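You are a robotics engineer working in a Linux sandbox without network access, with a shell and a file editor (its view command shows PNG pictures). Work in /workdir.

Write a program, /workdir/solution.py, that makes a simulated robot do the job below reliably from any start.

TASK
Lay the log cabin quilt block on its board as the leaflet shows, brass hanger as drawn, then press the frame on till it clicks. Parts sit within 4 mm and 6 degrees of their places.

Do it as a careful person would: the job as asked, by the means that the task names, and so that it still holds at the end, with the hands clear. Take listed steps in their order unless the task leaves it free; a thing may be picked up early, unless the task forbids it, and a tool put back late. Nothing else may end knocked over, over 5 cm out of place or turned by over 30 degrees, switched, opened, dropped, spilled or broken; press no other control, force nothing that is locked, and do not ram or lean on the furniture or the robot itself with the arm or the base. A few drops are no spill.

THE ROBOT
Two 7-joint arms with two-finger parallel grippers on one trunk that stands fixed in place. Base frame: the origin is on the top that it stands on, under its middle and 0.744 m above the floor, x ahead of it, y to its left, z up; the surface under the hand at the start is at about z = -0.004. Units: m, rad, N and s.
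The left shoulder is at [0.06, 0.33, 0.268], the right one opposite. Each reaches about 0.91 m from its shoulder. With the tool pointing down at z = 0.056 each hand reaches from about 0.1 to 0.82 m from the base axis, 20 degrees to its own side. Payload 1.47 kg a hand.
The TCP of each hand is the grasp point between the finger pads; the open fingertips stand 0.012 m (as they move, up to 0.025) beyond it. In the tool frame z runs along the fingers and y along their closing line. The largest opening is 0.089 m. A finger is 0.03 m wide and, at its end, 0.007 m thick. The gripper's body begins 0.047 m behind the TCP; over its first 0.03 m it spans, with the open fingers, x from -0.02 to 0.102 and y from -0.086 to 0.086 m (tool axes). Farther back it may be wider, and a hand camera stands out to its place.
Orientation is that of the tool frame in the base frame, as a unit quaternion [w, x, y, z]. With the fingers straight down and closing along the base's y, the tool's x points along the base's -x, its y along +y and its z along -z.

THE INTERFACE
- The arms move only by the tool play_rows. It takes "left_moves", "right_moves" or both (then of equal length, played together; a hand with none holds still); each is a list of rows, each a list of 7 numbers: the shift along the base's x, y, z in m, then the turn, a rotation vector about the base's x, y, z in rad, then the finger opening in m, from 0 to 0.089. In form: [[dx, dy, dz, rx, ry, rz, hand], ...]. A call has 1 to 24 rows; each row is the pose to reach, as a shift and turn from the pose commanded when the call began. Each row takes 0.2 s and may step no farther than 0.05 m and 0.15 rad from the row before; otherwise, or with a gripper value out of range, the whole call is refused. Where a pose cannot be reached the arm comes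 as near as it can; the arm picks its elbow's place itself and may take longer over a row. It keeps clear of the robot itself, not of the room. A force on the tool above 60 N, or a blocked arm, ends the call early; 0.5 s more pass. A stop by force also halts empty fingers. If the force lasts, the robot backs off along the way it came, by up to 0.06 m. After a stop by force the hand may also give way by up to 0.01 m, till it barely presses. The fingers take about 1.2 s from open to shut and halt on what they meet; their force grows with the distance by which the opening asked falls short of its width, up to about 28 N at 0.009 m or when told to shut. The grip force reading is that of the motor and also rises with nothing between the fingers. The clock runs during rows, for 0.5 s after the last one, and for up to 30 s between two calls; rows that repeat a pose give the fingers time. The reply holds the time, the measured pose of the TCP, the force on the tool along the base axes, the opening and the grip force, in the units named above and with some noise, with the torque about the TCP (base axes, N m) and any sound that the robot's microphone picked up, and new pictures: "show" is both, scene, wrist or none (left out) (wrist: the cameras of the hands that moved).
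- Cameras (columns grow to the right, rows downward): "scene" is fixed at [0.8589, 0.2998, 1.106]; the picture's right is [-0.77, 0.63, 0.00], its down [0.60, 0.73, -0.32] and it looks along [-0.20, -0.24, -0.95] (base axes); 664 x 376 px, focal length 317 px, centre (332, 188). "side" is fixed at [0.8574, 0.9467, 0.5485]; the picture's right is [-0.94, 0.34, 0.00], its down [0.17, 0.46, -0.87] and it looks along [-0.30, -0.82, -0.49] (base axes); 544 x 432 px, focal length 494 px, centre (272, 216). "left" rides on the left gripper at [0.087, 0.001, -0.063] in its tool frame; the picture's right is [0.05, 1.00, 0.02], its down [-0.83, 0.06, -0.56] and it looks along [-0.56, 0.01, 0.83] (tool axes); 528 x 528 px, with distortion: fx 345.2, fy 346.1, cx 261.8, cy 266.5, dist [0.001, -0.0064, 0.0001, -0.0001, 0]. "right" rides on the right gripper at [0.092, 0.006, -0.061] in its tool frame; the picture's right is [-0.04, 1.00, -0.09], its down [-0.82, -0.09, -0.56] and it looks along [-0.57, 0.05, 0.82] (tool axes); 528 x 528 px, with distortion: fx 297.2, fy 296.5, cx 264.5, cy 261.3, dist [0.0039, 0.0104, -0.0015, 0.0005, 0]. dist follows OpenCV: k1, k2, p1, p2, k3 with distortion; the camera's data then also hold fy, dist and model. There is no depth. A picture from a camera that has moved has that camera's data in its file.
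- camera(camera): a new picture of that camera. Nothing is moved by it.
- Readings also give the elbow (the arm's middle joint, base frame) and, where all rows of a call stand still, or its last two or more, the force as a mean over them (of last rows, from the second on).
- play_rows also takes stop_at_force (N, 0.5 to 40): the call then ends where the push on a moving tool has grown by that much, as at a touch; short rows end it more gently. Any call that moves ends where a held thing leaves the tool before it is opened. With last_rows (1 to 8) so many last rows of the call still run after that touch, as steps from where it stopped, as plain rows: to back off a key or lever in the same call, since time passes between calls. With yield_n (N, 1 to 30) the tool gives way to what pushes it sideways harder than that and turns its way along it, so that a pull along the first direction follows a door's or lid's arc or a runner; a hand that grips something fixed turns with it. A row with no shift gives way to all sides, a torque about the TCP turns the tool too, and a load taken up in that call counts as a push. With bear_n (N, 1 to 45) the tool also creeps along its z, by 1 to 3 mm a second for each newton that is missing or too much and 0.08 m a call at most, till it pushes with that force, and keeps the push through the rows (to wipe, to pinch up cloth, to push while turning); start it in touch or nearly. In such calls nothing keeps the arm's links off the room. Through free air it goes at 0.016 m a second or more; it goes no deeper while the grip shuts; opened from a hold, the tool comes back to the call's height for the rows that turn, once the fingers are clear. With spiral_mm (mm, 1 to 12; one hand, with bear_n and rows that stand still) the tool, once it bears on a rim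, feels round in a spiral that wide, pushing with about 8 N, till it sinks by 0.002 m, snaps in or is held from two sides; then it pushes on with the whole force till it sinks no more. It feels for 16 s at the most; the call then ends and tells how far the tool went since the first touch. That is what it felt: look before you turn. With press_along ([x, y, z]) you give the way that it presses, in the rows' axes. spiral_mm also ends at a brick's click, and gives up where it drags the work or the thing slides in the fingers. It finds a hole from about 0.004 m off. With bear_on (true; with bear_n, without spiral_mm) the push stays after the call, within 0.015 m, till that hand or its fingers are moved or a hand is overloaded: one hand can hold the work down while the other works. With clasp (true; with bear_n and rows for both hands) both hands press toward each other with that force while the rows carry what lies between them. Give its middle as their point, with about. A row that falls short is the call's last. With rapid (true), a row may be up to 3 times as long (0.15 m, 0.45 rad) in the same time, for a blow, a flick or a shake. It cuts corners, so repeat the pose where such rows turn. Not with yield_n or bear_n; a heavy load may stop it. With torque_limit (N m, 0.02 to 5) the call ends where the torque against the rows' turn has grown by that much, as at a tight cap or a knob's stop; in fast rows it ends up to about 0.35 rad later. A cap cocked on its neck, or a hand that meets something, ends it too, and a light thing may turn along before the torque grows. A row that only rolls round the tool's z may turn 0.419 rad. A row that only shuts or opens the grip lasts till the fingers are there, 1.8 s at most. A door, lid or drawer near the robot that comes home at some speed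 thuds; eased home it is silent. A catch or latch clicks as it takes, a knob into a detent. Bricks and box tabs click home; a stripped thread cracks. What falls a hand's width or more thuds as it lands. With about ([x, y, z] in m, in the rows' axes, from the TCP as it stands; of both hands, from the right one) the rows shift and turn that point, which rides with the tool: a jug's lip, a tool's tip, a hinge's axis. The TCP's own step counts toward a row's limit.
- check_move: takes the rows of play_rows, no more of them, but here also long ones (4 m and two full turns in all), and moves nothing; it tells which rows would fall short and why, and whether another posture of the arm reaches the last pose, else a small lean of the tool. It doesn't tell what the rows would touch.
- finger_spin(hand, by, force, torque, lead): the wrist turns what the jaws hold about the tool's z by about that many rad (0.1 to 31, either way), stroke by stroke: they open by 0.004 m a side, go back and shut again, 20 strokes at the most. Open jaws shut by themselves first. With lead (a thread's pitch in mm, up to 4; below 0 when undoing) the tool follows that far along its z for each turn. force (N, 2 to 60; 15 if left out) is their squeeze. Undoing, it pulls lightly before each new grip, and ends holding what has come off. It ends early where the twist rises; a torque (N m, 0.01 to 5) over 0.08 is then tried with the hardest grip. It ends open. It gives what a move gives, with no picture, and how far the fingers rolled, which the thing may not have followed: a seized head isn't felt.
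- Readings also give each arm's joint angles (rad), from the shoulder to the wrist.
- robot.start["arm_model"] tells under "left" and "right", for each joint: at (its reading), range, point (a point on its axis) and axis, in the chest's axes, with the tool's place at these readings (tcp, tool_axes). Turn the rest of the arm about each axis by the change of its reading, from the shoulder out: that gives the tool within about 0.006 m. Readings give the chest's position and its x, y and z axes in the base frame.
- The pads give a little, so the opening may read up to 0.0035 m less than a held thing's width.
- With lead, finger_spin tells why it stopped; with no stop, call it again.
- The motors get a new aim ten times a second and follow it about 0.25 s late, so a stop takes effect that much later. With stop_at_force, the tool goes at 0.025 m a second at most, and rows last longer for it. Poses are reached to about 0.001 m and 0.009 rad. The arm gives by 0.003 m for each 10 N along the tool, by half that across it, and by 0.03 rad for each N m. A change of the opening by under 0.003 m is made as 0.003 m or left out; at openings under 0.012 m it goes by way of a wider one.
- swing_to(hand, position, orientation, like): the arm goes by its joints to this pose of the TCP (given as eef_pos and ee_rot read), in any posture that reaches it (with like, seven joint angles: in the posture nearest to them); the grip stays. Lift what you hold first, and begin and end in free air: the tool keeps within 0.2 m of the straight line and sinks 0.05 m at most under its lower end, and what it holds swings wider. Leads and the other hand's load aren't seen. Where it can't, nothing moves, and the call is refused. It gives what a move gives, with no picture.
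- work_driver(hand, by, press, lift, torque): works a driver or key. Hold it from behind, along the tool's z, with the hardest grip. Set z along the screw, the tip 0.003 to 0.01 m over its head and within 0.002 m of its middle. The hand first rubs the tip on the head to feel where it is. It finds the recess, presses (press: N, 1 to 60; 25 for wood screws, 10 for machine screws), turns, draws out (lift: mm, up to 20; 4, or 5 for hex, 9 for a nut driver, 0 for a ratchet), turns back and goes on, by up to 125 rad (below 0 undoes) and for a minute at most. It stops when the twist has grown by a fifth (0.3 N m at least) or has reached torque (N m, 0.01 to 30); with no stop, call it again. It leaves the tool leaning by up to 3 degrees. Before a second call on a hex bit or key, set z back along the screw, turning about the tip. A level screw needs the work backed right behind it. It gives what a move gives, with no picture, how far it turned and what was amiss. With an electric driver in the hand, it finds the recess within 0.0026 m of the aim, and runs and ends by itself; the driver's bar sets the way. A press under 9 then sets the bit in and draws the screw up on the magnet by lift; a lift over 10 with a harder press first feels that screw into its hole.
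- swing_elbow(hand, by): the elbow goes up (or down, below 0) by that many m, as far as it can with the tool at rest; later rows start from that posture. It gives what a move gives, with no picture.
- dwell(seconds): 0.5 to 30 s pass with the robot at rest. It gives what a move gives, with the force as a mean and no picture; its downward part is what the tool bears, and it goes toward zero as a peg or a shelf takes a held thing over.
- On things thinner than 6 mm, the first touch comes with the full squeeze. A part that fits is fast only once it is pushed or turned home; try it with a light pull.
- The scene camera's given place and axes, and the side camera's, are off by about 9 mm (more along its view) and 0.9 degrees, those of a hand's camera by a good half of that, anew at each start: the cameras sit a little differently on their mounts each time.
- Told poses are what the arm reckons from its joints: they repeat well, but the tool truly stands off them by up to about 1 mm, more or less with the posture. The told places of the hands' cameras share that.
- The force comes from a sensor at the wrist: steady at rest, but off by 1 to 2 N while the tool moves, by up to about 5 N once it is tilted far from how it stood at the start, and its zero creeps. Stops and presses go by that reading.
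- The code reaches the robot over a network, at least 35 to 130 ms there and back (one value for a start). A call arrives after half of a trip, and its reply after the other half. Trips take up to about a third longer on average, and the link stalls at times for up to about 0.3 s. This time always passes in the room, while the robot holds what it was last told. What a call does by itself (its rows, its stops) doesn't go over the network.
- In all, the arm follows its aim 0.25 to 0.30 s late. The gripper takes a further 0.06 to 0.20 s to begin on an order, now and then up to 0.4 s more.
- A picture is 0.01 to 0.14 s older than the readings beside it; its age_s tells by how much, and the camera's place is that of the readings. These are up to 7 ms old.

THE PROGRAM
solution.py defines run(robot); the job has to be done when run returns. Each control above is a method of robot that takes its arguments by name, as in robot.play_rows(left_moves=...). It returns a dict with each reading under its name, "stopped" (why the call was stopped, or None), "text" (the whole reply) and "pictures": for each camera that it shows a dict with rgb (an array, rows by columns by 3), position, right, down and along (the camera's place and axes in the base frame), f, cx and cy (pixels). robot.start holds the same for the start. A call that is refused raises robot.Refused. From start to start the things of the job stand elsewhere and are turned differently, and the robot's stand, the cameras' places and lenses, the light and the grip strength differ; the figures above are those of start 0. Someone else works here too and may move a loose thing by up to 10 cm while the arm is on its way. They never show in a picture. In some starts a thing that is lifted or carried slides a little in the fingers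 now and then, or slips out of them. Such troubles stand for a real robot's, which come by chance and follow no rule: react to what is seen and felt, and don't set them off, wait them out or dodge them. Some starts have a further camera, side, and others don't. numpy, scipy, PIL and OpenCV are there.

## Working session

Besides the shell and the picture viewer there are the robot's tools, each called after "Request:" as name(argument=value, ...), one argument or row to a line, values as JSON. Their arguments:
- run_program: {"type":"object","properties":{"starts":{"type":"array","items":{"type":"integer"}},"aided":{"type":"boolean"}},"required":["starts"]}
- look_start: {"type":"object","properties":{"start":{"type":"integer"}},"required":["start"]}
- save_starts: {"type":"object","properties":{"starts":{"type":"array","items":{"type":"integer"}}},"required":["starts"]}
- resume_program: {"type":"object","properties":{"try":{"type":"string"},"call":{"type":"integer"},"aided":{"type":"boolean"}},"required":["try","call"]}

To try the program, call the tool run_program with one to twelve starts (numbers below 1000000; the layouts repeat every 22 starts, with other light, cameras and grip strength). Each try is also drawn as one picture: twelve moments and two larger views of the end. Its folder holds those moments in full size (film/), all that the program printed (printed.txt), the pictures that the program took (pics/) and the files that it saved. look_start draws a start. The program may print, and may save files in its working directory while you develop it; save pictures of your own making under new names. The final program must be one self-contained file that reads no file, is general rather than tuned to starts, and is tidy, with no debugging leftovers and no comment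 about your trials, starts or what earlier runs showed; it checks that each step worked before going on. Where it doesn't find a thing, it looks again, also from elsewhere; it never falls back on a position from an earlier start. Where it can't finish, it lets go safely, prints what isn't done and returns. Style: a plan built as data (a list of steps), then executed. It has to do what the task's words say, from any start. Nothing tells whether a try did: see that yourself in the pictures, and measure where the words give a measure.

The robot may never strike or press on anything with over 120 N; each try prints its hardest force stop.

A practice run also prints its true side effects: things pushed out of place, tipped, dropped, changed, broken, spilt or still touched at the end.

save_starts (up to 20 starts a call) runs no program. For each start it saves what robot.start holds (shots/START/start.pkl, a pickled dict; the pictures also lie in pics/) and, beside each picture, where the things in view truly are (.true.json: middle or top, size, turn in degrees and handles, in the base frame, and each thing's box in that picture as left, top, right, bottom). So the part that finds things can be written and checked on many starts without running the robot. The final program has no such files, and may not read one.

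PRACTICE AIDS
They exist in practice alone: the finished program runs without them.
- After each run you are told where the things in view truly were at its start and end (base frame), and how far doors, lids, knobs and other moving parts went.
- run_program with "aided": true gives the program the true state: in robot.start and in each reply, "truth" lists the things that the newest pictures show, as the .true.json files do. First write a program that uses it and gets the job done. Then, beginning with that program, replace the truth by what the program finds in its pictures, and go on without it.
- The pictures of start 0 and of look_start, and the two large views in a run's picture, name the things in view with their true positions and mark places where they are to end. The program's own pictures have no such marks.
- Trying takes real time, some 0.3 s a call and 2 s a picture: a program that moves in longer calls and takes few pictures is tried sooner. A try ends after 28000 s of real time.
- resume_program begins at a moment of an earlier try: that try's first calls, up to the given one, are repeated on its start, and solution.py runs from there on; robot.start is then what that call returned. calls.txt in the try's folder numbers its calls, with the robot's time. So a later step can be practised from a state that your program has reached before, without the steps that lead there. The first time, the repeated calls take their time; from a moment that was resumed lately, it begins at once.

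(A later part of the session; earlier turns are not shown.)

```bash
cd /workdir && cat d.sh tro.sh; cat src/dev.py; ls runs/039_start19 | head -30; sh d.sh 039_start19 60 112 | grep -i "frame" | head; sh d.sh 039_start19 790 1140 | cut -c1-170 | head -120
```

```text
awk -v a=$2 -v b=$3 '{n=substr($1,2)+0; if(n>=a&&n<=b)print}' runs/$1/dbg.txt | cut -c1-${4:-150}
for r in runs/$1_*; do echo "  == $r"; grep -E "Couldn" $r/dbg.txt | sed -e "s/Couldn't //; s/ piece yet//; s/lay the //; s/; the commanded.*//" | cut -c1-200 | uniq -c -f2 | cut -c6-150; done

# ---- dev harness
import pickle as _pk, time as _time, builtins as _bi
class _Rec:
    def __init__(s, robot):
        s._r=robot; s.start=robot.start; s.Refused=robot.Refused; s.log=[]; s.t=0; s.truth=robot.start.get('truth')
        s._add('start',{},robot.start)
    def _add(s,name,kw,r):
        q=dict(r)
        if q.get('pictures'):
            q['pictures']={c:{**p,'rgb':cv2.imencode('.png',p['rgb'],[cv2.IMWRITE_PNG_COMPRESSION,1])[1]} for c,p in q['pictures'].items()}
            s.truth=r.get('truth')
            for p in r['pictures'].values(): p['call']=len(s.log)
        s.t=r.get('time',s.t); s.log.append((name,kw,q))
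    def __getattr__(s,name):
        f=getattr(s._r,name)
        def call(**kw):
            try: r=f(**kw)
            except s.Refused as e:
                s.log.append((name,kw,{'refused':str(e)})); raise
            s._add(name,kw,r); return r
        return call
_f=lambda b:(tuple(b.thing) if not isinstance(b.thing,str) else b.thing,b.position,b.axes,b.scale)
_g=lambda t:Body(t[0] if isinstance(t[0],str) else Piece(*t[0]),*t[1:])
_step=[0,0]
def checkpoint(job):
    _pk.dump(dict(board=_f(job.board),loose=[_f(b) for b in job.loose.values()],laid=len(job.laid),arms=[(a.mount,a.parked,a.opening,tuple(a.aim)) for a in job.arms],t=job.robot.t,step=_step[0],arm=job.arms.index(job.arm),area=job.work_area and job.work_area.points,pose=job.arm.pose.position),open(f'ck{len(job.robot.log)-1}.pkl','wb'))
def restore(job,d):
    job.board=_g(d['board']); job.loose={b.thing:b for b in map(_g,d['loose'])}; job.laid=PIECES[:d['laid']]; job.arm=job.arms[d['arm']]
    job.first_seen=dict(job.loose)
    if d['area'] is not None: job.work_area=Delaunay(d['area'])
    for a,x in zip(job.arms,d['arms']): a.mount,a.parked,a.opening=x[:3]; a.aim=Pose(*x[3])
    _step[1]=d['step']+1
def resume(job):
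    f=min(eval(open('/workdir/resume.txt').read()),key=lambda c:norm(np.concatenate([a.pose.position for a in job.arms])-c[1]))[0]; d=_pk.load(open('/workdir/runs/'+f,'rb'))
    print('resume',f); restore(job,d)
    for a in job.arms:
        if distance(a.aim,a.pose)>.004: a.aim=a.pose; a.parked=False
        a.opening=a.gap
    for a in job.arms: print('MOUNT',a.side,a.mount)
def skip(job,k):
    if k==0 and job.robot.t>5: resume(job)
    _step[0]=k; return k<_step[1]
_run=run
def run(robot):
    global print, refine
    rec=_Rec(robot); t0=_time.time()
    np.set_printoptions(precision=4,suppress=True,linewidth=200)
    print=lambda *a: _bi.print(f'[{len(rec.log)-1} {rec.t:.0f}s]',*a,file=open('dbg.txt','a'))
    fits=[]; _refine=refine
    def refine(view,body,*a,**k):
        b,q=_refine(view,body,*a,**k); fits.append((view.picture.get('call'),b.thing if isinstance(b.thing,str) else tuple(b.thing),b.position,b.axes,b.scale,q,body.position,body.axes)); return b,q
    try: _run(rec)
    except Trouble as e: print('TROUBLE',e)
    finally:
        _pk.dump(fits,open('fits.pkl','wb')); _pk.dump(rec.log,open('log.pkl','wb')); _bi.print('MB',__import__('resource').getrusage(0).ru_maxrss//1024,'real',round(_time.time()-t0),open('dbg.txt').read().count('Couldn'),open('dbg.txt').read().split('\n')[-2][:70])
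calls.txt
ck113.pkl
ck1183.pkl
ck1200.pkl
ck1207.pkl
ck150.pkl
ck211.pkl
ck253.pkl
ck293.pkl
ck333.pkl
ck402.pkl
ck440.pkl
ck479.pkl
ck521.pkl
ck559.pkl
ck597.pkl
ck64.pkl
ck665.pkl
ck752.pkl
ck766.pkl
dbg.txt
film
film.png
fits.pkl
log.pkl
pics
printed.txt
solution.py
[795 1428s]      square 0.38 0.34 [0.1734 1.0581 0.007 ]
[795 1428s]      square 0.47 0.37 [ 0.1316  0.5153 -0.0004]
[795 1428s]      square 0.25 0.18 [0.2567 0.6171 0.0031]
[795 1428s]      square 0.72 0.33 [0.2023 0.1208 0.0028]
[795 1428s]      square 0.76 0.72 [ 0.3097 -0.2142 -0.0096]
[795 1428s]      square 0.66 0.75 [ 0.3073 -0.2121 -0.0106]
[795 1428s]   real? frame 0.49 [0.2023 0.1208 0.0028] 0.44 14
[795 1428s]   real? frame 0.49 [0.2023 0.1208 0.0028] 0.38 8
[798 1438s]   real? frame 0.49 [0.2023 0.1208 0.0028] 0.31 3
[801 1440s]   real? frame 0.49 [0.2023 0.1208 0.0028] 0.17 4
[804 1444s]   real? frame 0.49 [0.2023 0.1208 0.0028] 0.23 1
[804 1444s]   real? frame 0.42 [ 0.1316  0.5153 -0.0004] 0.29 9
[804 1444s]   real? frame 0.42 [ 0.1316  0.5153 -0.0004] 0.35 13
[809 1451s]   real? frame 0.42 [ 0.1316  0.5153 -0.0004] 0.24 5
[812 1453s]   real? frame 0.42 [ 0.1316  0.5153 -0.0004] 0.25 4
[815 1457s]   real? frame 0.42 [ 0.1316  0.5153 -0.0004] 0.18 15
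[824 1464s]   real? frame 0.21 [0.2567 0.6171 0.0031] 0.29 19
[824 1464s]   real? frame 0.21 [0.2567 0.6171 0.0031] 0.33 21
[827 1466s]   real? frame 0.21 [0.2567 0.6171 0.0031] 0.24 13
[830 1469s]   real? frame 0.21 [0.2567 0.6171 0.0031] 0.22 11
[833 1473s]   real? frame 0.21 [0.2567 0.6171 0.0031] 0.24 15
[833 1473s] Couldn't set the frame on yet: the frame wasn't found
[833 1473s] LAY frame
[859 1504s]      square 0.22 0.39 [0.1007 0.4948 0.0023]
[859 1504s]      square 0.4 0.32 [0.3903 0.1028 0.0052]
[859 1504s]      square 0.66 0.79 [ 0.3169 -0.2071  0.0054]
[859 1504s]      square 0.96 0.67 [ 0.3137 -0.2119  0.0017]
[859 1504s]      square 0.38 0.77 [ 0.308  -0.2132 -0.0114]
[859 1504s]      square 0.79 0.67 [ 0.3078 -0.2123 -0.0109]
[859 1504s]      square 0.62 0.32 [0.1858 0.099  0.0045]
[859 1504s]   real? frame 0.45 [0.1858 0.099  0.0045] 0.26 18
[859 1504s]   real? frame 0.45 [0.1858 0.099  0.0045] 0.27 16
[859 1504s]   real? frame 0.45 [0.1858 0.099  0.0045] 0.31 13
[868 1519s]   real? frame 0.35 [0.3903 0.1028 0.0052] 0.3 15
[868 1519s]   real? frame 0.35 [0.3903 0.1028 0.0052] 0.26 11
[868 1519s]   real? frame 0.35 [0.3903 0.1028 0.0052] 0.37 15
[868 1519s]   real? frame 0.35 [0.3903 0.1028 0.0052] 0.26 15
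[868 1519s]   real? frame 0.35 [0.3903 0.1028 0.0052] 0.22 13
[874 1529s]   real? frame 0.35 [0.3903 0.1028 0.0052] 0.22 15
[877 1533s]   real? frame 0.35 [0.3903 0.1028 0.0052] 0.3 14
[880 1537s]   real? frame 0.35 [0.3903 0.1028 0.0052] 0.2 4
[880 1537s]   real? frame 0.29 [0.1007 0.4948 0.0023] 0.4 12
[884 1543s]   real? frame 0.29 [0.1007 0.4948 0.0023] 0.21 14
[887 1546s]   real? frame 0.29 [0.1007 0.4948 0.0023] 0.26 14
[890 1548s]   real? frame 0.29 [0.1007 0.4948 0.0023] 0.2 16
[890 1548s] Couldn't set the frame on yet: the frame wasn't found
[890 1548s] LAY frame
[916 1580s]      square 0.2 0.35 [0.1006 0.4967 0.0053]
[916 1580s]      square 0.34 0.24 [0.3912 0.1008 0.0029]
[916 1580s]      square 0.57 0.81 [ 0.3153 -0.2082  0.0039]
[916 1580s]      square 1.06 0.78 [ 0.3069 -0.2135 -0.0126]
[916 1580s]      square 0.31 0.52 [ 0.3017 -0.0617  0.0049]
[916 1580s]      square 0.76 0.7 [ 0.308  -0.2124 -0.0109]
[916 1580s]      square 0.62 0.23 [0.1956 0.1035 0.0023]
[916 1580s]   real? frame 0.4 [ 0.3017 -0.0617  0.0049] 0.47 5
[916 1580s]   real? frame 0.4 [ 0.3017 -0.0617  0.0049] 0.42 12
[916 1580s]   real? frame 0.4 [ 0.3017 -0.0617  0.0049] 0.5 5
[916 1580s]   real? frame 0.4 [ 0.3017 -0.0617  0.0049] 0.41 6
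[922 1600s]   real? frame 0.4 [ 0.3017 -0.0617  0.0049] 0.36 14
[925 1602s]   real? frame 0.4 [ 0.3017 -0.0617  0.0049] 0.36 10
[928 1606s]   real? frame 0.4 [ 0.3017 -0.0617  0.0049] 0.29 12
[928 1606s]   real? frame 0.38 [0.1956 0.1035 0.0023] 0.2 16
[928 1606s]   real? frame 0.38 [0.1956 0.1035 0.0023] 0.29 10
[928 1606s]   real? frame 0.38 [0.1956 0.1035 0.0023] 0.32 7
[940 1624s]   real? frame 0.28 [0.3912 0.1008 0.0029] 0.22 14
[940 1624s]   real? frame 0.28 [0.3912 0.1008 0.0029] 0.23 15
[940 1624s]   real? frame 0.28 [0.3912 0.1008 0.0029] 0.44 16
[940 1624s]   real? frame 0.28 [0.3912 0.1008 0.0029] 0.3 16
[940 1624s]   real? frame 0.28 [0.3912 0.1008 0.0029] 0.28 14
[946 1636s]   real? frame 0.28 [0.3912 0.1008 0.0029] 0.2 13
[949 1640s]   real? frame 0.28 [0.3912 0.1008 0.0029] 0.31 13
[952 1644s]   real? frame 0.28 [0.3912 0.1008 0.0029] 0.25 10
[952 1644s]   real? frame 0.27 [0.1006 0.4967 0.0053] 0.33 11
[956 1649s]   real? frame 0.27 [0.1006 0.4967 0.0053] 0.25 16
[959 1651s]   real? frame 0.27 [0.1006 0.4967 0.0053] 0.26 15
[962 1653s]   real? frame 0.27 [0.1006 0.4967 0.0053] 0.28 19
[962 1653s] Couldn't set the frame on yet: the frame wasn't found
[962 1653s] LAY frame
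[988 1685s]      square 0.31 0.23 [0.1679 1.0581 0.004 ]
[988 1685s]      square 0.47 0.43 [0.1323 0.5157 0.0003]
[988 1685s]      square 0.26 0.37 [ 0.2878  0.056  -0.0007]
[988 1685s]      square 0.74 0.3 [0.2031 0.1188 0.0042]
[988 1685s]      square 0.75 0.62 [ 0.3128 -0.214  -0.0064]
[988 1685s]      square 0.71 0.76 [ 0.3074 -0.2124 -0.0111]
[988 1685s]   real? frame 0.47 [0.2031 0.1188 0.0042] 0.42 16
[988 1685s]   real? frame 0.47 [0.2031 0.1188 0.0042] 0.24 11
[991 1694s]   real? frame 0.47 [0.2031 0.1188 0.0042] 0.27 3
[994 1696s]   real? frame 0.47 [0.2031 0.1188 0.0042] 0.27 4
[997 1700s]   real? frame 0.47 [0.2031 0.1188 0.0042] 0.27 4
[997 1700s]   real? frame 0.45 [0.1323 0.5157 0.0003] 0.24 11
[997 1700s]   real? frame 0.45 [0.1323 0.5157 0.0003] 0.42 9
[1002 1708s]   real? frame 0.45 [0.1323 0.5157 0.0003] 0.16 5
[1005 1710s]   real? frame 0.45 [0.1323 0.5157 0.0003] 0.19 6
[1008 1714s]   real? frame 0.45 [0.1323 0.5157 0.0003] 0.23 16
[1008 1714s]   real? frame 0.31 [ 0.2878  0.056  -0.0007] 0.28 7
[1008 1714s]   real? frame 0.31 [ 0.2878  0.056  -0.0007] 0.36 11
[1013 1722s]   real? frame 0.31 [ 0.2878  0.056  -0.0007] 0.31 5
[1016 1724s]   real? frame 0.31 [ 0.2878  0.056  -0.0007] 0.29 13
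[1019 1729s]   real? frame 0.31 [ 0.2878  0.056  -0.0007] 0.33 2
[1030 1739s] Couldn't set the frame on yet: the frame wasn't found
[1030 1739s] LAY frame
[1056 1769s]      square 0.36 0.25 [0.4182 1.0518 0.0077]
[1056 1769s]      square 0.32 0.37 [0.382  0.1505 0.0025]
[1056 1769s]      square 0.63 0.29 [0.183  0.1417 0.0016]
[1056 1769s]      square 0.94 0.69 [ 0.3147 -0.2119  0.002 ]
[1056 1769s]      square 0.87 0.8 [ 0.3083 -0.2126 -0.011 ]
[1056 1769s]      square 0.8 0.69 [ 0.3073 -0.2123 -0.0105]
[1056 1769s]   real? frame 0.43 [0.183  0.1417 0.0016] 0.24 13
[1056 1769s]   real? frame 0.43 [0.183  0.1417 0.0016] 0.32 17
[1056 1769s]   real? frame 0.43 [0.183  0.1417 0.0016] 0.12 11
[1056 1769s]   real? frame 0.43 [0.183  0.1417 0.0016] 0.24 14
[1059 1778s]   real? frame 0.43 [0.183  0.1417 0.0016] 0.34 14
[1062 1780s]   real? frame 0.43 [0.183  0.1417 0.0016] 0.25 10
[1065 1783s]   real? frame 0.43 [0.183  0.1417 0.0016] 0.26 13
[1065 1783s]   real? frame 0.34 [0.382  0.1505 0.0025] 0.31 7
[1065 1783s]   real? frame 0.34 [0.382  0.1505 0.0025] 0.21 15
[1065 1783s]   real? frame 0.34 [0.382  0.1505 0.0025] 0.26 14
[1065 1783s]   real? frame 0.34 [0.382  0.1505 0.0025] 0.19 3
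[1071 1794s]   real? frame 0.34 [0.382  0.1505 0.0025] 0.21 5
[1074 1798s]   real? frame 0.34 [0.382  0.1505 0.0025] 0.4 9
```

```bash
cd /workdir && sh d.sh 039_start19 0 115 | grep -iE "frame|square|board" | cut -c1-150 | head -40; sh d.sh 039_start19 1075 1210 | cut -c1-150 | head -70; cat src/c_spot.py
```

```text
[30 43s] board 1.1073453426361084 [ 0.3059 -0.2027  0.    ]
[113 296s]      square 0.3 0.25 [ 0.0657  0.5016 -0.0019]
[113 296s]      square 0.38 0.39 [0.3797 0.1504 0.0003]
[113 296s]      square 0.57 0.3 [0.1977 0.1421 0.0061]
[113 296s]      square 1.02 0.94 [0.1593 0.0862 0.0017]
[113 296s]      square 0.23 0.27 [ 0.0779 -0.5645  0.0031]
[113 296s]      square 0.23 0.38 [ 0.3903 -0.13    0.001 ]
[113 296s]      square 0.37 0.49 [ 0.3107 -0.2105  0.0001]
[113 296s]      square 0.42 0.38 [0.1914 0.0913 0.002 ]
[113 296s]   real? frame 0.97 [0.1593 0.0862 0.0017] 0.96 3
[113 296s]   place frame 0.96 [0.1593 0.0862 0.0017]
[1077 1801s]   real? frame 0.34 [0.382  0.1505 0.0025] 0.22 13
[1081 1807s]   real? frame 0.3 [0.4182 1.0518 0.0077] 0.25 12
[1084 1810s]   real? frame 0.3 [0.4182 1.0518 0.0077] 0.22 9
[1087 1812s] Couldn't set the frame on yet: the frame wasn't found
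[1087 1812s] LAY frame
[1113 1843s]      square 0.24 0.28 [ 0.1044  0.4725 -0.0001]
[1113 1843s]      square 0.31 0.24 [0.3937 0.0953 0.0022]
[1113 1843s]      square 0.51 0.72 [ 0.308  -0.2129 -0.0098]
[1113 1843s]      square 1.01 0.76 [ 0.3139 -0.2123  0.0031]
[1113 1843s]      square 0.52 0.69 [ 0.3082 -0.213  -0.0113]
[1113 1843s]      square 0.83 0.65 [ 0.3077 -0.2125 -0.011 ]
[1113 1843s]      square 0.76 0.79 [0.1598 0.0871 0.0018]
[1113 1843s]   real? frame 0.77 [0.1598 0.0871 0.0018] 0.59 3
[1113 1843s]   place frame 0.59 [0.1598 0.0871 0.0018]
[1119 1866s]      square 0.93 0.8 [0.1598 0.0864 0.0009]
[1119 1866s]      square 0.87 0.49 [0.1681 0.0822 0.0112]
[1119 1866s]      square 0.46 0.29 [0.1792 0.0776 0.0248]
[1119 1866s]    close left 0.86 [0.1598 0.0864 0.0009] [-0.0177 -0.6927 -0.8875]
[1123 1879s]    top 0.2 10.17
[1126 1882s]    hover 0.89 3.55 [0.1641 0.0688 0.    ] 0.0006
[1129 1886s]    gap 0.0224 0.0226 8.1
[1130 1886s]    held 0.9 [-0.064  -0.216  -0.2705] [-0.      0.0073  0.0041] [-0.1128 82.9409 38.0584]
[1133 1891s]    carried 0.37 [-0.8032 -0.3707  0.0353] [0.     0.0295 0.0014]
[1133 1891s]      fabric 1.8
[1133 1891s]      fabric 1.7
[1133 1891s]      fabric 1.1
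[1133 1891s]      fabric 1.0
[1133 1891s]      fabric 1.6
[1135 1894s] Couldn't set the frame on yet: its corner didn't go over the rim
[1139 1903s]    put [0.1592 0.0861 0.0118]
[1141 1906s] LAY frame
[1144 1913s]      square 0.89 0.8 [0.161  0.0855 0.0013]
[1144 1913s]      square 0.73 0.55 [0.155  0.0836 0.0134]
[1144 1913s]      square 0.52 0.39 [0.1597 0.065  0.0255]
[1144 1913s]    close left 0.85 [0.161  0.0855 0.0013] [ 1.8036 -0.599  -7.471 ]
[1148 1927s]    top -0.07 10.29
[1151 1930s]    hover 0.84 3.38 [ 0.0193 -0.6427  0.    ] 0.0004
[1154 1934s]    gap 0.0224 0.0226 7.9
[1155 1934s]    held 0.97 [ 0.6126 -0.4308 -0.0222] [-0.      0.0042  0.0027] [ 0.7534 83.1429 38.0003]
[1158 1939s]    carried 0.82 [-0.0979 -0.0095  0.6107] [ 0.     -0.007  -0.0008]
[1158 1939s]      fabric 1.8
[1158 1939s]      fabric 1.7
[1158 1939s]      fabric 1.1
[1158 1939s]      fabric 1.2
[1158 1939s]      fabric 1.8
[1161 1944s]    drawn [-1.2 -1.7  0.2]
[1162 1948s]    down [ 2.0333 -1.2427  2.1804] [0.0011 0.0036 1.    ]
[1167 1959s]    frame 0.71 [ 3.1164 -2.5376  0.    ]
[1171 1972s]    bar 1.19
[1175 1982s]    bar 1.21
[1179 1992s]    bar 1.16
[1183 2002s]    bar 0.97
[1186 2011s]    frame 0.75 [ 2.3342 -1.5887  0.    ]
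[1196 2048s]    press 5 [(array([-1.8,  1.9,  4.8]), array([-0.4111, -0.1604,  1.2115])), (array([-1.2, -0.4,  3.6]), array([ 0.0965, -0.2247,  1.8114
[1197 2050s]    press 10 [(array([-3.5,  3.6,  9.8]), array([-0.1597, -0.2613,  1.1114])), (array([-4.1,  0.1, 10.2]), array([ 0.0965, -0.2247,  1.611
[1198 2052s]    press 16 [(array([-5.2,  6.1, 15.7]), array([-0.2597, -0.4613,  0.0114])), (array([-7. , -0.6, 15.8]), array([ 0.2965, -0.4247,  0.611
[1207 2068s] The block is laid and the frame has clicked on.

# ---------------------------------------------------------------- spotting things

def plan_grid(centre, half, step, yaw=0.0):
    """A level square grid of points; columns run along the yaw."""
    span = np.arange(-half, half + step / 2, step)
    axes = turned(Z * yaw)
    return centre + span[None, :, None] * axes[:, 0] + span[:, None, None] * axes[:, 1]


def spot_square(view, thing, centre, half, scale):
    """The likeliest place of the empty board or the frame around a point on its support, with a score."""
    step = 0.004

    def sides(image, away, width, other=None):
        """Means along the four sides of a square round each point."""
        bands = cv2.blur(image, (width, 35)), cv2.blur(image if other is None else other, (35, width))
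        return np.array([np.roll(band, sign * round(away * scale / step), axis)
                         for band, axis in zip(bands, (1, 0)) for sign in (1, -1)])

    def as_board(plan):
        """Thin lines on all four sides of a plain middle of the same shade."""
        light = plan[..., 2] + 0.2 * (plan[..., 1] - plan[..., 0])
        slope_y, slope_x = np.clip(np.gradient(light), -0.1, 0.1)
        lines = sides(abs(cv2.blur(slope_x, (1, 15))), RIM_OUT, 9, abs(cv2.blur(slope_y, (15, 1))))
        shade = cv2.blur(light, (25, 25)) - sides(light, RIM_OUT, 3)
        clutter = cv2.blur(np.hypot(slope_x, slope_y), (25, 25))
        return 20 * (np.exp(np.log(lines + 1e-4).mean(0)) - clutter) - 3 * np.maximum(abs(shade) - 0.15, 0).mean(0)

    def as_frame(plan):
        """Four like bars of dark wood that stand out both ways."""
        bars = sides(plan, BAR, 3)
        contrast = np.minimum([norm(bars - sides(plan, BAR + d, 3)) for d in (-0.02, 0.02)], 0.5)
        unlike = norm(bars - bars.mean(0)).max(0) + np.maximum(norm((bars.mean(0) - WALNUT) * [1, 1, 0.5]) - 0.15, 0)
        return 2 * (contrast.mean((0, 1)) + contrast.min((0, 1)) - unlike)

    tints = tint(cv2.GaussianBlur(view.image, (0, 0), 0.7))
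    best = (-np.inf, None)
    for yaw in np.arange(0, np.pi / 2, np.pi / 48):
        grid = plan_grid(centre + Z * RIM_TOP, half + 0.13, step, yaw)
        pixels = view.project(grid)
        scores = (as_frame if thing == "frame" else as_board)(view.sample(pixels, tints))
        scores[(abs(grid - centre)[..., :2].max(-1) > half) | ~view.inside(pixels, 30)] = -np.inf
        k = np.unravel_index(scores.argmax(), scores.shape)
        if scores[k] > best[0]:
            best = float(scores[k]), Body(thing, grid[k] - Z * RIM_TOP, turned(Z * yaw), scale)
    return best


def fit_board(view, centre):
    """The empty board near a point, at the size that fits best, with the share of its outline on edges."""
    guesses = [search(view, spot_square(view, "board", centre, 0.12, scale)[1], 0.012, 0.05, 0.07) for scale in SCALES]
    return max((refine(view, search(view, guess, 0.003, 0.01, 0.02, 3), ANYHOW) for guess in guesses),
               key=lambda fit: fit[1])


def hanger_evidence(view, board):
    """How plainly the view shows a ring at the hanger's place."""
    rays = np.array([turned(Z * angle)[:, 1] for angle in np.linspace(-2, 2, 21)])
    centres = HANGER_AT + np.array(list(product(*[np.linspace(-0.002, 0.002, 5)] * 2, [0])))[:, None]
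    steps = []
    for radius in HANGER_RADII:
        within, without = (tint(view.sample(view.project(board.world(centres + (radius + d) * rays))))
                           for d in (-0.0015, 0.0015))
        steps.append(np.percentile(norm(within - without), 30, axis=1))
    return float(np.min(steps, 0).max() * view.sees(board.world(HANGER_AT)))


def turned_to_hanger(views, board):
    """The board with its y toward the hanger; None if the views leave that in doubt."""
    boards = [replace(board, axes=board.axes @ turned(Z * k * np.pi / 2)) for k in range(4)]
    evidence = [np.mean([hanger_evidence(view, b) for view in views]) for b in boards]
    print("hanger", np.array(evidence))  # DEV
    return boards[np.argmax(evidence)] if max(evidence) > 1.5 * sorted(evidence)[2] + 0.02 else None


def print_misfit(piece, deviations):
    return norm(np.log((deviations + 0.02) / np.add(FABRICS[piece.colour].print, 0.02))) / 0.25


def clearness(view, body):
    """How clearly the piece's fabric lies at this place and ends at its outline: up to 1, and 0 if not in view."""
    half = half_size(body.thing)
    grid = top_grid(half, 0.03)
    tints = tint(view.sample(view.project(body.world(grid))))
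    shown = view.sees(body.world(grid))

    def covered(longer, wider):
        box = Box(body.position, body.axes, body.scale * half + [longer, wider, 0])
        return hidden(view.eye, 2 * body.world(grid) - view.eye, [box])

    top = shown & (abs(grid[:, :2]) < half[:2] - 0.0015).all(1)
    around = shown & ~covered(0.002, 0.002)
    inner = [top & (sign * grid[:, k] > half[k] - 0.009) for k in (0, 1) for sign in (1, -1)]
    outer = [around & covered(*grown) & (sign * grid[:, k] > 0)
             for k, grown in enumerate([(0.009, -0.002), (-0.002, 0.008)]) for sign in (1, -1)]
    if min(part.sum() for part in inner + outer) < 8:
        return 0.0

    def likeness(part):
        own, other = (np.exp(-cdist(tints[part], tints[pool][::pool.sum() // 300 + 1], "sqeuclidean",
                                    w=[400, 400, 200])).mean(1) + 1e-5 for pool in (top, np.any(outer, 0)))
        return np.mean(own / (own + other))

    # A strip on its side is narrower, so the fabric may be missing along either edge.
    misfit = min(np.hypot(tint_misfit(body.thing, part.mean(0)), print_misfit(body.thing, part.std(0)))
                 for part in (tints[top & (sign * grid[:, 1] < half[1] - 0.0055)] for sign in (0, 1, -1)))
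    return float(min(map(likeness, inner)) - max(map(likeness, outer)) - 0.2 * max(misfit - 3.5, 0))


def pin_down(view, guess):
    """A thing's clearness and place from a rough guess; a piece's also from one beside it or farther along."""
    if guess.thing == "frame":
        return refine(view, search(view, guess, 0.012, 0.05), LYING)[::-1]
    piece, fits = guess.thing, []
    offsets = [0.008 * Y] + [0.024 * k * X for k in range(1, piece.length // 3 + 1)]
    for offset in [np.zeros(3)] + [sign * offset for offset in offsets for sign in (1, -1)]:
        turn = 1.2 * piece.width / piece.length ** 1.5 + 2 * abs(offset[0])
        rough = search(view, replace(guess, position=guess.world(offset)), 0.012, turn, steps=8)
        body = refine(view, rough, LYING)[0]
        fits.append((clearness(view, body), body))
        if fits[-1][0] > 0.7:
            break
    return max(fits, key=lambda fit: fit[0])


class Overhead:
    """A view redrawn from above, round a point at the height of the pieces' tops."""
    STEP = 0.002

    def __init__(self, view, centre, half):
        self.view, self.centre, self.half = view, centre, half
        fine = plan_grid(centre, half, self.STEP / 2)
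        self.grid = fine[::2, ::2]
        colours = view.sample(view.project(fine))
        self.sharp, self.soft, self.broad = (tint(cv2.GaussianBlur(colours, (0, 0), blur)[::2, ::2])
                                             for blur in (0.7, 3.0, 4.5))
        self.plain = tint(cv2.medianBlur(colours.astype(np.uint8), 13)[::2, ::2].astype(np.float32))
        self.printed = np.sqrt(abs(cv2.blur((self.sharp - self.plain) ** 2, (11, 11))))
        self.shown = view.sees(self.grid)

    def sample(self, layer, points):
        return self.view.sample((points - self.grid[0, 0, :2]) / self.STEP, layer)

    def guesses(self, piece, scale, count=4):
        """Rough places where a bar of the piece's size and colour stands out."""
        pattern = np.array(FABRICS[piece.colour].print)
        likely = self.shown & (tint_misfit(piece, self.broad) < 4.5) & (self.printed > 0.25 * pattern).all(-1)
        likely[::2, ::2] = likely[1::2, 1::2] = False
        tops = self.grid[likely][np.argsort(tint_misfit(piece, self.broad[likely]))[:4000]]
        if not len(tops):
            return
        long, wide, high = half_size(piece) * scale
        cells = np.linspace(0.007 - long, long - 0.007, piece.length + 2)
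        rows = np.linspace(0.005 - wide, wide - 0.005, piece.width + 2)
        sides = [[(x, s * wide, 0, s) for x in cells] for s in (1, -1)]
        sides += [[(s * long, y, s, 0) for y in rows] for s in (1, -1)]
        rim = np.concatenate(sides)
        splits = np.cumsum([len(side) for side in sides])[:-1]
        sight = self.view.eye - tops
        flank = sight[:, :2] * 2 * high / (sight[:, 2:] + 2 * high)
        yaws = np.arange(0, np.pi / piece.width, np.pi / (12 + 4 * piece.length))
        scores = []
        for yaw in yaws:
            spin = turned(Z * yaw)[:2, :2]
            border, out = tops[:, None, :2] + rim[:, :2] @ spin.T, rim[:, 2:] @ spin.T
            inner = self.sample(self.soft, border - 0.007 * out)
            outer = self.sample(self.plain, border + 0.005 * out + flank[:, None] * (flank @ out.T > 0)[..., None])
            mean = inner.mean(1, keepdims=True)
            stands_out = norm((outer - mean) * [1, 1, 0.6])
            strays = np.maximum(norm((inner - mean) * [1, 1, 0.6]) - 0.7 * norm(pattern), 0)
            edge = (stands_out - strays) / (stands_out + strays + 0.12)
            by_side = np.array([part.mean(1) for part in np.split(edge, splits, 1)])
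            misfit = np.hypot(tint_misfit(piece, mean[:, 0]),
                              print_misfit(piece, self.sample(self.sharp, border - 0.007 * out).std(1)))
            scores.append(by_side.mean(0) + 0.5 * by_side.min(0) - 0.015 * misfit ** 2)
        best_yaw, best = yaws[np.argmax(scores, 0)], np.max(scores, 0)
        for _ in range(count):
            k = best.argmax()
            if best[k] > 0.1:
                yield Body(piece, tops[k] - Z * high, turned(Z * best_yaw[k]), scale)
                best[(abs((tops - tops[k]) @ turned(Z * best_yaw[k])) < [long, wide + 0.005, 1]).all(1)] = 0

    def spot(self, thing, scale):
        """The likely places of a piece or the frame, as (clearness, body)."""
        if thing == "frame":
            score, body = spot_square(self.view, thing, self.centre - Z * THICK * scale, self.half, scale)
            if score < 0.2:
                return []
            share, body = pin_down(self.view, body)
            print("     square", round(score, 2), round(share, 2), body.position)  # DEV
            return [(np.sqrt(min(score, 1.0) * share), body)]
        return [pin_down(self.view, body) for body in self.guesses(thing, scale)]
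```

```bash
cd /workdir && cat src/d_arm.py; sed -n 312,327p src/e_job.py; cat util.py t_pic.py
```

```text
# ---------------------------------------------------------------- the arms

OPEN = 0.089
PAD_THICK, PAD_WIDE = 0.007, 0.030
# A finger's thickness from so far behind its tip.
FINGER_PROFILE = [(0.0, PAD_THICK), (0.011, 0.014), (0.05, 0.022), (0.057, 0.035), (0.064, 0.06)]
# With the tool pointing down: the wrist's place from the TCP, and its longest way from the shoulder.
WRIST_BACK, WRIST_UP, WRIST_REACH = 0.076, 0.247, 0.645
NEAREST = 0.155
HIGH = 0.38
TOUCH, FIRM = 3.0, 10.0
GIVE_PER_NEWTON = 0.0005


class Trouble(Exception):
    """Something didn't go as planned; the step may be tried again."""


class Blocked(Trouble):
    """A hand met something where the way should have been free."""


def tip_length(opening):
    """How far the fingertips stand beyond the TCP."""
    return float(np.interp(opening, [0, 0.02, 0.04, 0.06, OPEN], [0.0243, 0.025, 0.0237, 0.021, 0.0119]))


def pointing_down(position, yaw):
    return Pose(np.asarray(position, float), turned(Z * yaw) @ np.diag([1.0, -1.0, -1.0]))


def distance(a, b):
    """Between two poses, with a turn counted by how far it moves a strip's end."""
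    return np.hypot(norm(a.position - b.position), 0.07 * norm(rotvec(a.axes @ b.axes.T)))


def nearest_on(path, tool):
    between = [Pose(a.position + t * (b.position - a.position), turned(t * rotvec(b.axes @ a.axes.T)) @ a.axes)
               for a, b in zip(path, path[1:]) for t in np.linspace(0, 1, 21)]
    return min(between, key=lambda pose: distance(pose, tool))


class Arm:
    """One arm, with its hand camera."""

    def __init__(self, robot, side):
        self.robot, self.side = robot, side
        self.reply = robot.start
        self.model = robot.start["arm_model"][side]
        self.chest = np.array(robot.start["chest position"])
        self.shoulder = self.chest + self.model["point"][0]
        self.aim = self.pose
        self.opening = OPEN
        self.mount = np.zeros(6)
        self.clicked = False
        self.parked = False
        self.held = None

    def note(self, reply):
        self.reply = reply
        self.clicked |= any(sound in str(reply.get("heard")) for sound in ("click", "snap"))

    def read(self, name):
        return np.array(self.reply[f"{self.side}_{name}"])

    @property
    def pose(self):
        return Pose(self.read("eef_pos"), Rotation.from_quat(np.roll(self.read("ee_rot"), -1)).as_matrix())

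    @property
    def gap(self):
        return float(self.read("finger_gap"))

    @property
    def load(self):
        """Where the held thing is."""
        return self.held.carried_by(self.pose)

    @property
    def yaw(self):
        return heading(self.aim.axes[:, 0])

    def bearing(self, position):
        return heading(position - self.shoulder)

    def radius(self, position):
        return norm((position - self.shoulder)[..., :2])

    def polar(self, radius, bearing, z):
        return at_height(self.shoulder + radius * turned(Z * bearing)[:, 0], z)

    def twist(self, position, yaw):
        """The last joint's angle for a tool that points down."""
        return wrap(yaw - self.bearing(position))

    def farthest(self, z):
        return WRIST_BACK + np.sqrt(WRIST_REACH ** 2 - (z + WRIST_UP - self.shoulder[2]) ** 2)

    def stretch(self, tool):
        """The wrist's way from the shoulder at a pose of the tool, as a share of its longest."""
        return norm(tool.position - tool.axes @ [WRIST_BACK, 0, WRIST_UP] - self.shoulder) / WRIST_REACH

    def spare_reach(self, position):
        """How far a place on the table lies within the reach of the upright tool."""
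        return np.minimum(self.radius(position) - NEAREST, self.farthest(0.08) - self.radius(position))

    def within_reach(self, position):
        radius = np.clip(self.radius(position), NEAREST + 0.08, self.farthest(position[2]) - 0.025)
        return self.polar(radius, self.bearing(position), position[2])

    def easy_yaw(self, position, yaw, period=np.pi):
        """Of the yaws that serve equally, the one that turns the camera away from the robot."""
        ahead = 0.7 * self.bearing(position)
        return ahead + wrap(yaw - ahead, period)

    def tips_at(self, position, yaw, opening):
        """The pose with the fingertips at a place: upright, or leaning as far as the reach demands."""
        excess = self.radius(position) - np.clip(self.radius(position), NEAREST + 0.025, self.farthest(0.08) - 0.028)
        lean = -np.arcsin(np.clip(excess / WRIST_UP, -0.5, 0.5))
        axes = turned(lean * turned(Z * self.bearing(position))[:, 1]) @ pointing_down(position, yaw).axes
        return Pose(position - tip_length(opening) * axes[:, 2], axes)

    def holding_at(self, goal):
        """The tool's pose that puts the held thing at a goal."""
        axes = goal.axes @ self.held.axes.T
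        return Pose(goal.position - axes @ self.held.position, axes)

    def tip_corners(self):
        tool = self.pose
        corners = product((PAD_WIDE / 2, -PAD_WIDE / 2), np.array([1, -1]) * (self.gap / 2 + PAD_THICK))
        return tool.position + np.array([(x, y, tip_length(self.gap)) for x, y in corners]) @ tool.axes.T

    def tool_pose(self, angles):
        """Forward kinematics."""
        axes, origin = np.eye(3), self.chest
        for angle, at, point, axis in zip(angles, *(self.model[k] for k in ("at", "point", "axis"))):
            spin = turned(np.multiply(axis, angle - at))
            axes, origin = axes @ spin, origin + axes @ (point - spin @ point)
        return Pose(origin + axes @ self.model["tcp"], axes @ np.transpose(self.model["tool_axes"]))

    def swing(self, goal, tucked=False):
        """Go by the joints to a pose, with the elbow up.

        Tucked, the first joint doesn't turn outward, which would bring its housing forward over the table."""
        def error(angles):
            tool = self.tool_pose(angles)
            return np.r_[tool.position - goal.position, rotvec(tool.axes @ goal.axes.T) / 3, angles[2] / 50]

        bearings = self.bearing(self.aim.position), self.bearing(goal.position)
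        if np.ptp(bearings) > 1.5:
            self.swing(pointing_down(self.polar(0.45, np.mean(bearings), HIGH), np.mean(bearings)), tucked=True)
        low, high = np.transpose(self.model["range"])
        if tucked:
            low[0] = 0.0
        like = least_squares(error, [0.1, 0.3, 0, 1.8, 0, 1.2, 0], bounds=(low, high)).x
        self.reply = self.robot.swing_to(
            hand=self.side, position=goal.position.tolist(), like=like.tolist(),
            orientation=np.roll(Rotation.from_matrix(goal.axes).as_quat(), 1).tolist())
        self.aim, self.parked = goal, False
        if self.reply["stopped"] or not self.arrived(within=0.015):
            self.aim = self.pose
            raise Trouble(f"the {self.side} arm didn't finish its swing")

    def arrived(self, within):
        return distance(self.pose, self.aim) < within

    def path(self, start, goal, pace):
        """Poses from start to goal, in an arc round the shoulder and within the last joint's range."""
        def unfolded(pose):
            yaw = heading(pose.axes[:, 0])
            lean = rotvec(pointing_down(pose.position, yaw).axes.T @ pose.axes)
            return np.r_[self.radius(pose.position), self.bearing(pose.position), pose.position[2],
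                         self.bearing(pose.position) + self.twist(pose.position, yaw), lean]

        a, b = unfolded(start), unfolded(goal)
        d = b - a
        count = max(norm(d[:3] * [1, max(a[0], b[0]), 1]) / pace, (abs(d[3]) + norm(d[4:])) / 0.14, 1)
        poses = []
        for state in np.linspace(a, b, int(np.ceil(count)) + 1)[1:]:
            upright = pointing_down(self.polar(*state[:3]), state[3])
            poses.append(Pose(upright.position, upright.axes @ turned(state[4:])))
        return poses

    def move(self, *goals, opening=None, pace=0.045, rest=0, **options):
        """Go through the goals and rest for some rows. Returns whether a touch ended the move."""
        if opening is not None:
            self.opening = float(opening)
        poses = [self.aim]
        for goal in goals:
            poses += self.path(poses[-1], goal, pace)
        poses = poses[1:] + poses[-1:] * rest
        while poses:
            batch, poses = poses[:22], poses[22:]
            rows = [np.r_[p.position - self.aim.position, rotvec(p.axes @ self.aim.axes.T), self.opening].tolist()
                    for p in batch]
            self.note(self.robot.play_rows(**{f"{self.side}_moves": rows}, **options))
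            stopped = self.reply["stopped"]
            if stopped and "as was asked" in stopped:
                self.aim = nearest_on([self.aim, *batch], self.pose)
                return True
            self.aim = batch[-1]
            give = GIVE_PER_NEWTON * options.get("stop_at_force", 0)
            if stopped or "out of reach" in self.reply["text"] or not self.arrived(within=0.006 + give):
                self.aim = self.pose
                raise Trouble(f"the {self.side} arm didn't arrive ({stopped or 'it fell short'})")
        return False

    def shift(self, by, **options):
        return self.move(Pose(self.aim.position + by, self.aim.axes), **options)

    def lift(self, z, **options):
        """Straight up to at least this height."""
        if self.aim.position[2] < z - 0.001:
            self.shift(Z * (z - self.aim.position[2]), **options)

    def lower(self, by):
        """Slowly down. Returns whether it touched something."""
        return self.shift(-Z * by, pace=0.004, stop_at_force=TOUCH)

    def push(self, by):
        """Slowly, giving up where that takes more than a firm push."""
        self.shift(by, pace=0.001, stop_at_force=FIRM)

    def back_off(self):
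        """Up and out of touch, from wherever a press or a stop has left the tool."""
        rows = [[0, 0, z, 0, 0, 0, self.opening] for z in (0.015, 0.03, 0.045, 0.045, 0.045)]
        self.note(self.robot.play_rows(**{f"{self.side}_moves": rows}))
        self.aim = self.pose

    def set_fingers(self, opening):
        if opening != self.opening:
            self.move(self.aim, opening=opening, rest=2)

    def rise(self):
        """Up to above everything on the table."""
        if self.aim.position[2] < HIGH - 0.005:
            self.lift(0.07)
            self.move(*(pointing_down(self.within_reach(at_height(self.aim.position, z)), self.yaw)
                        for z in np.linspace(self.aim.position[2], HIGH, 3)[1:]))

    def park(self):
        if not self.parked:
            bearing = np.sign(self.shoulder[1])
            self.rise()
            self.swing(pointing_down(self.polar(0.45, bearing, HIGH), bearing / 2), tucked=True)
            self.parked = True

    def approach(self, goal, **options):
        """Slowly to a pose in free air, giving up at a touch."""
        if self.move(goal, stop_at_force=TOUCH, **options):
            raise Blocked(f"something is in the {self.side} hand's way")

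    def travel(self, goal, **options):
        """Go to a pose with an empty hand; if the way is long, over everything on the table."""
        if norm((goal.position - self.aim.position)[:2]) > 0.16 or self.aim.position[2] > HIGH - 0.005:
            self.rise()
            self.swing(Pose(self.within_reach(at_height(goal.position, HIGH)), goal.axes))
        self.approach(goal, **options)

    def hover(self, position, yaw, opening):
        """Bring the fingertips to a place from above."""
        goal = self.tips_at(position, yaw, opening)
        if norm((goal.position - self.aim.position)[:2]) > 0.005:
            self.lift(goal.position[2] + 0.03)
            self.travel(Pose(goal.position + Z * 0.03, goal.axes))
            self.set_fingers(opening)
        self.approach(goal)
        self.set_fingers(opening)

    def feel_top(self, position, yaw, spread, opening=0.0):
        """The height of what lies at a place, by touch; None if nothing is met."""
        self.hover(position + Z * spread, yaw, opening)
        return self.tip_corners()[:, 2].min() if self.lower(2 * spread) else None

    def resting_side(self):
        """The way from between the fingers to the one that rests on something, felt by a light press."""
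        def torque():
            return self.read("torque") - np.cross(tip_length(self.gap) * self.pose.axes[:, 2], self.read("ft_force"))

        self.push(-Z * 0.003)
        pressed, across = torque(), self.pose.axes[:, 1]
        self.shift(Z * 0.01, rest=1)
        print("   rests", np.cross(Z, pressed - torque()) @ across)  # DEV
        return across if np.cross(Z, pressed - torque()) @ across > 0 else -across

    def drag(self, *shifts):
        """Press lightly on what the fingertips touch, and slide it along."""
        for by in -Z * 0.002, *shifts:
            self.push(by)
        self.shift(Z * 0.02)

    def finger_boxes(self, margin=0.001):
        tool, boxes = self.pose, []
        for side, (begin, thick) in product((1, -1), FINGER_PROFILE):
            centre = [0, side * (self.gap + thick) / 2, tip_length(self.gap) - (begin + 0.075) / 2]
            half = np.array([PAD_WIDE, thick, 0.075 - begin]) / 2 + margin
            boxes.append(Box(tool.position + tool.axes @ centre, tool.axes, half))
        return boxes

    def look(self):
        picture = self.robot.camera(camera=self.side)["pictures"][self.side]
        return View(picture, self.mount, self.finger_boxes())

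    def look_at(self, point, yaw, height, slant=0.45, aside=0.0):
        """A picture of a point from a camera so high above it."""
        goal = pointing_down(point, yaw)
        place = point + goal.axes @ [slant * height - 0.09, aside, 0.062 - height]
        self.lift(min(place[2], point[2] + 0.08))
        self.travel(Pose(self.within_reach(place), goal.axes), opening=OPEN, rest=2)
        return self.look()

    def look_down(self, bearing, radius=0.5):
        """A picture of the table round a bearing and radius, from above everything on it."""
        bearing, far = np.clip(bearing, -1.1, 1.1), np.interp(radius, [0.3, 0.45], [0, 1])
        upright = pointing_down(self.polar(0.35 + 0.17 * far, bearing, HIGH), bearing)
        self.rise()
        self.swing(Pose(upright.position, upright.axes @ turned(Y * 0.35 * far)), tucked=True)
        self.move(self.aim, opening=OPEN, rest=2)
        return self.look()
        for guess in self.guesses(thing):
            try:
                score, view, body = self.close_look(guess, within=0.115)
            except Blocked:
                self.loose.pop(thing, None)
                raise
            if apart(body, guess) > 0.03:
                score, view, body = self.close_look(body, within=0.04)
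            if score > 0.6 - 0.05 * self.failures:
                return self.felt(view, body)
            # Part way in its seat, a piece doesn't stand out from a neighbour of the same fabric.
            at_seat = thing != "frame" and norm(guess.position - self.seat(thing).position) < 0.02
            if at_seat and shows_fabric(view, guess):
                return self.felt(view, guess)
        raise Trouble(f"the {name(thing)} wasn't found")

import pickle,json,glob,cv2,numpy as np
def load(s):
    d=pickle.load(open(f'/workdir/shots/{s}/start.pkl','rb'))
    T={}
    for f in glob.glob(f'/workdir/shots/{s}/pics/*.true.json'):
        for t in json.load(open(f))['things']:
            T[(t['name'],tuple(t['centre']))]=t
    return d,list(T.values())
def proj(p,X):
    X=np.asarray(X,float); R=np.array([p['right'],p['down'],p['along']])
    c=(X-p['position'])@R.T
    z=np.maximum(c[...,2],1e-3)
    x=c[...,0]/z;y=c[...,1]/z
    if 'dist' in p:
        k1,k2,p1,p2,k3=p['dist']; r=x*x+y*y; g=1+k1*r+k2*r*r+k3*r**3
        x,y=x*g+2*p1*x*y+p2*(r+2*x*x),y*g+p1*(r+2*y*y)+2*p2*x*y
    return np.stack([p['f']*x+p['cx'],p.get('fy',p['f'])*y+p['cy']],-1)
def rect(p,o,a,b,w,h,interp=cv2.INTER_CUBIC):
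    j,i=np.meshgrid(np.arange(w),np.arange(h))
    X=np.asarray(o)+j[...,None]*np.asarray(a)+i[...,None]*np.asarray(b)
    uv=proj(p,X).astype(np.float32)
    return cv2.remap(p['rgb'],uv[...,0],uv[...,1],interp)
def grid(ims,n):
    ims=list(ims)
    while len(ims)%n: ims.append(np.zeros_like(ims[0]))
    return np.vstack([np.hstack(ims[i:i+n]) for i in range(0,len(ims),n)])
def save(name,im): cv2.imwrite('/workdir/v/'+name,np.ascontiguousarray(im[:,:,::-1]) if im.ndim==3 else im)
def truth(s):
    "pieces in PIECES order, board, frame, leaflet"
    T=json.load(open(f'/workdir/shots/{s}/pics/000_scene.true.json'))['things']
    P=[t for t in T if t['name'] in('hearth square','quilt strip')]
    return P[::-1],{t['name']:t for t in load(s)[1]}
def loadlog(d):
    L=pickle.load(open(f'/workdir/runs/{d}/log.pkl','rb'))
    for n,kw,r in L:
        for p in (r.get('pictures') or {}).values(): p['rgb']=cv2.imdecode(p['rgb'],1)
    return L
def dbg(d):
    import re
    return [(int(m[1]),m[2]) for m in (re.match(r'\[(\d+) \d+s\] (.*)',l) for l in open(f'/workdir/runs/{d}/dbg.txt')) if m]
def draw(v,bodies,outline,col=(0,255,0),im=None,k=1):
    im=cv2.resize(v.picture['rgb'],None,fx=k,fy=k,interpolation=cv2.INTER_CUBIC) if im is None else im
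    for b in bodies:
        for p in v.project(b.world(outline(v,b).point)): cv2.circle(im,tuple(np.round(((p+.5)*k-.5)*16).astype(int).tolist()),12,col,-1,cv2.LINE_AA,4)
    return im
def crop(im,p,r,size,label=''):
    c=cv2.resize(cv2.getRectSubPix(im,(2*r,2*r),tuple(map(float,p))),(size,size))
    for th,co in((3,(0,0,0)),(1,(255,255,255))): cv2.putText(c,label,(2,12),0,.4,co,th)
    return c
def code():
    return ''.join(open('/workdir/src/'+f).read() for f in('a_head.py','b_view.py','c_spot.py','d_arm.py','e_job.py'))+'''
np.set_printoptions(precision=4,suppress=True,linewidth=200)
class _R: pass
def mounts(run):
    L=pickle.load(open(f'/workdir/runs/{run}/log.pkl','rb')); M={}
    for i,t in dbg(run):
        if t.startswith('mount'):
            j=max(k for k in range(i+1) if L[k][0]=='camera'); M[L[j][1]['camera']]=np.array(t.split('[')[1].split(']')[0].split(),float)
        if t.startswith('MOUNT'): M[t.split()[1]]=np.array(t.split('[')[1].split(']')[0].split(),float)
    return M
def view_of(L,i,M={}):
    side=L[i][1]['camera']; r=_R(); r.start=L[0][2]; a=Arm(r,side); a.reply=next(L[k][2] for k in range(i,-1,-1) if 'left_eef_pos' in L[k][2])
    v=View(L[i][2]['pictures'][side],M.get(side,np.zeros(6)),a.finger_boxes()); v.arm=a; return v
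'''
from util import *
import sys
ims=[]
for a in sys.argv[1:]:
    if 'start' in a: run=a; L=loadlog(run); continue
    im=list(L[int(a)][2]['pictures'].values())[0]['rgb'].copy(); cv2.putText(im,f'{run} {a}',(2,520),0,.5,(255,255,255),1); ims.append(im)
save('b.png',grid(ims,min(3,len(ims))))
```

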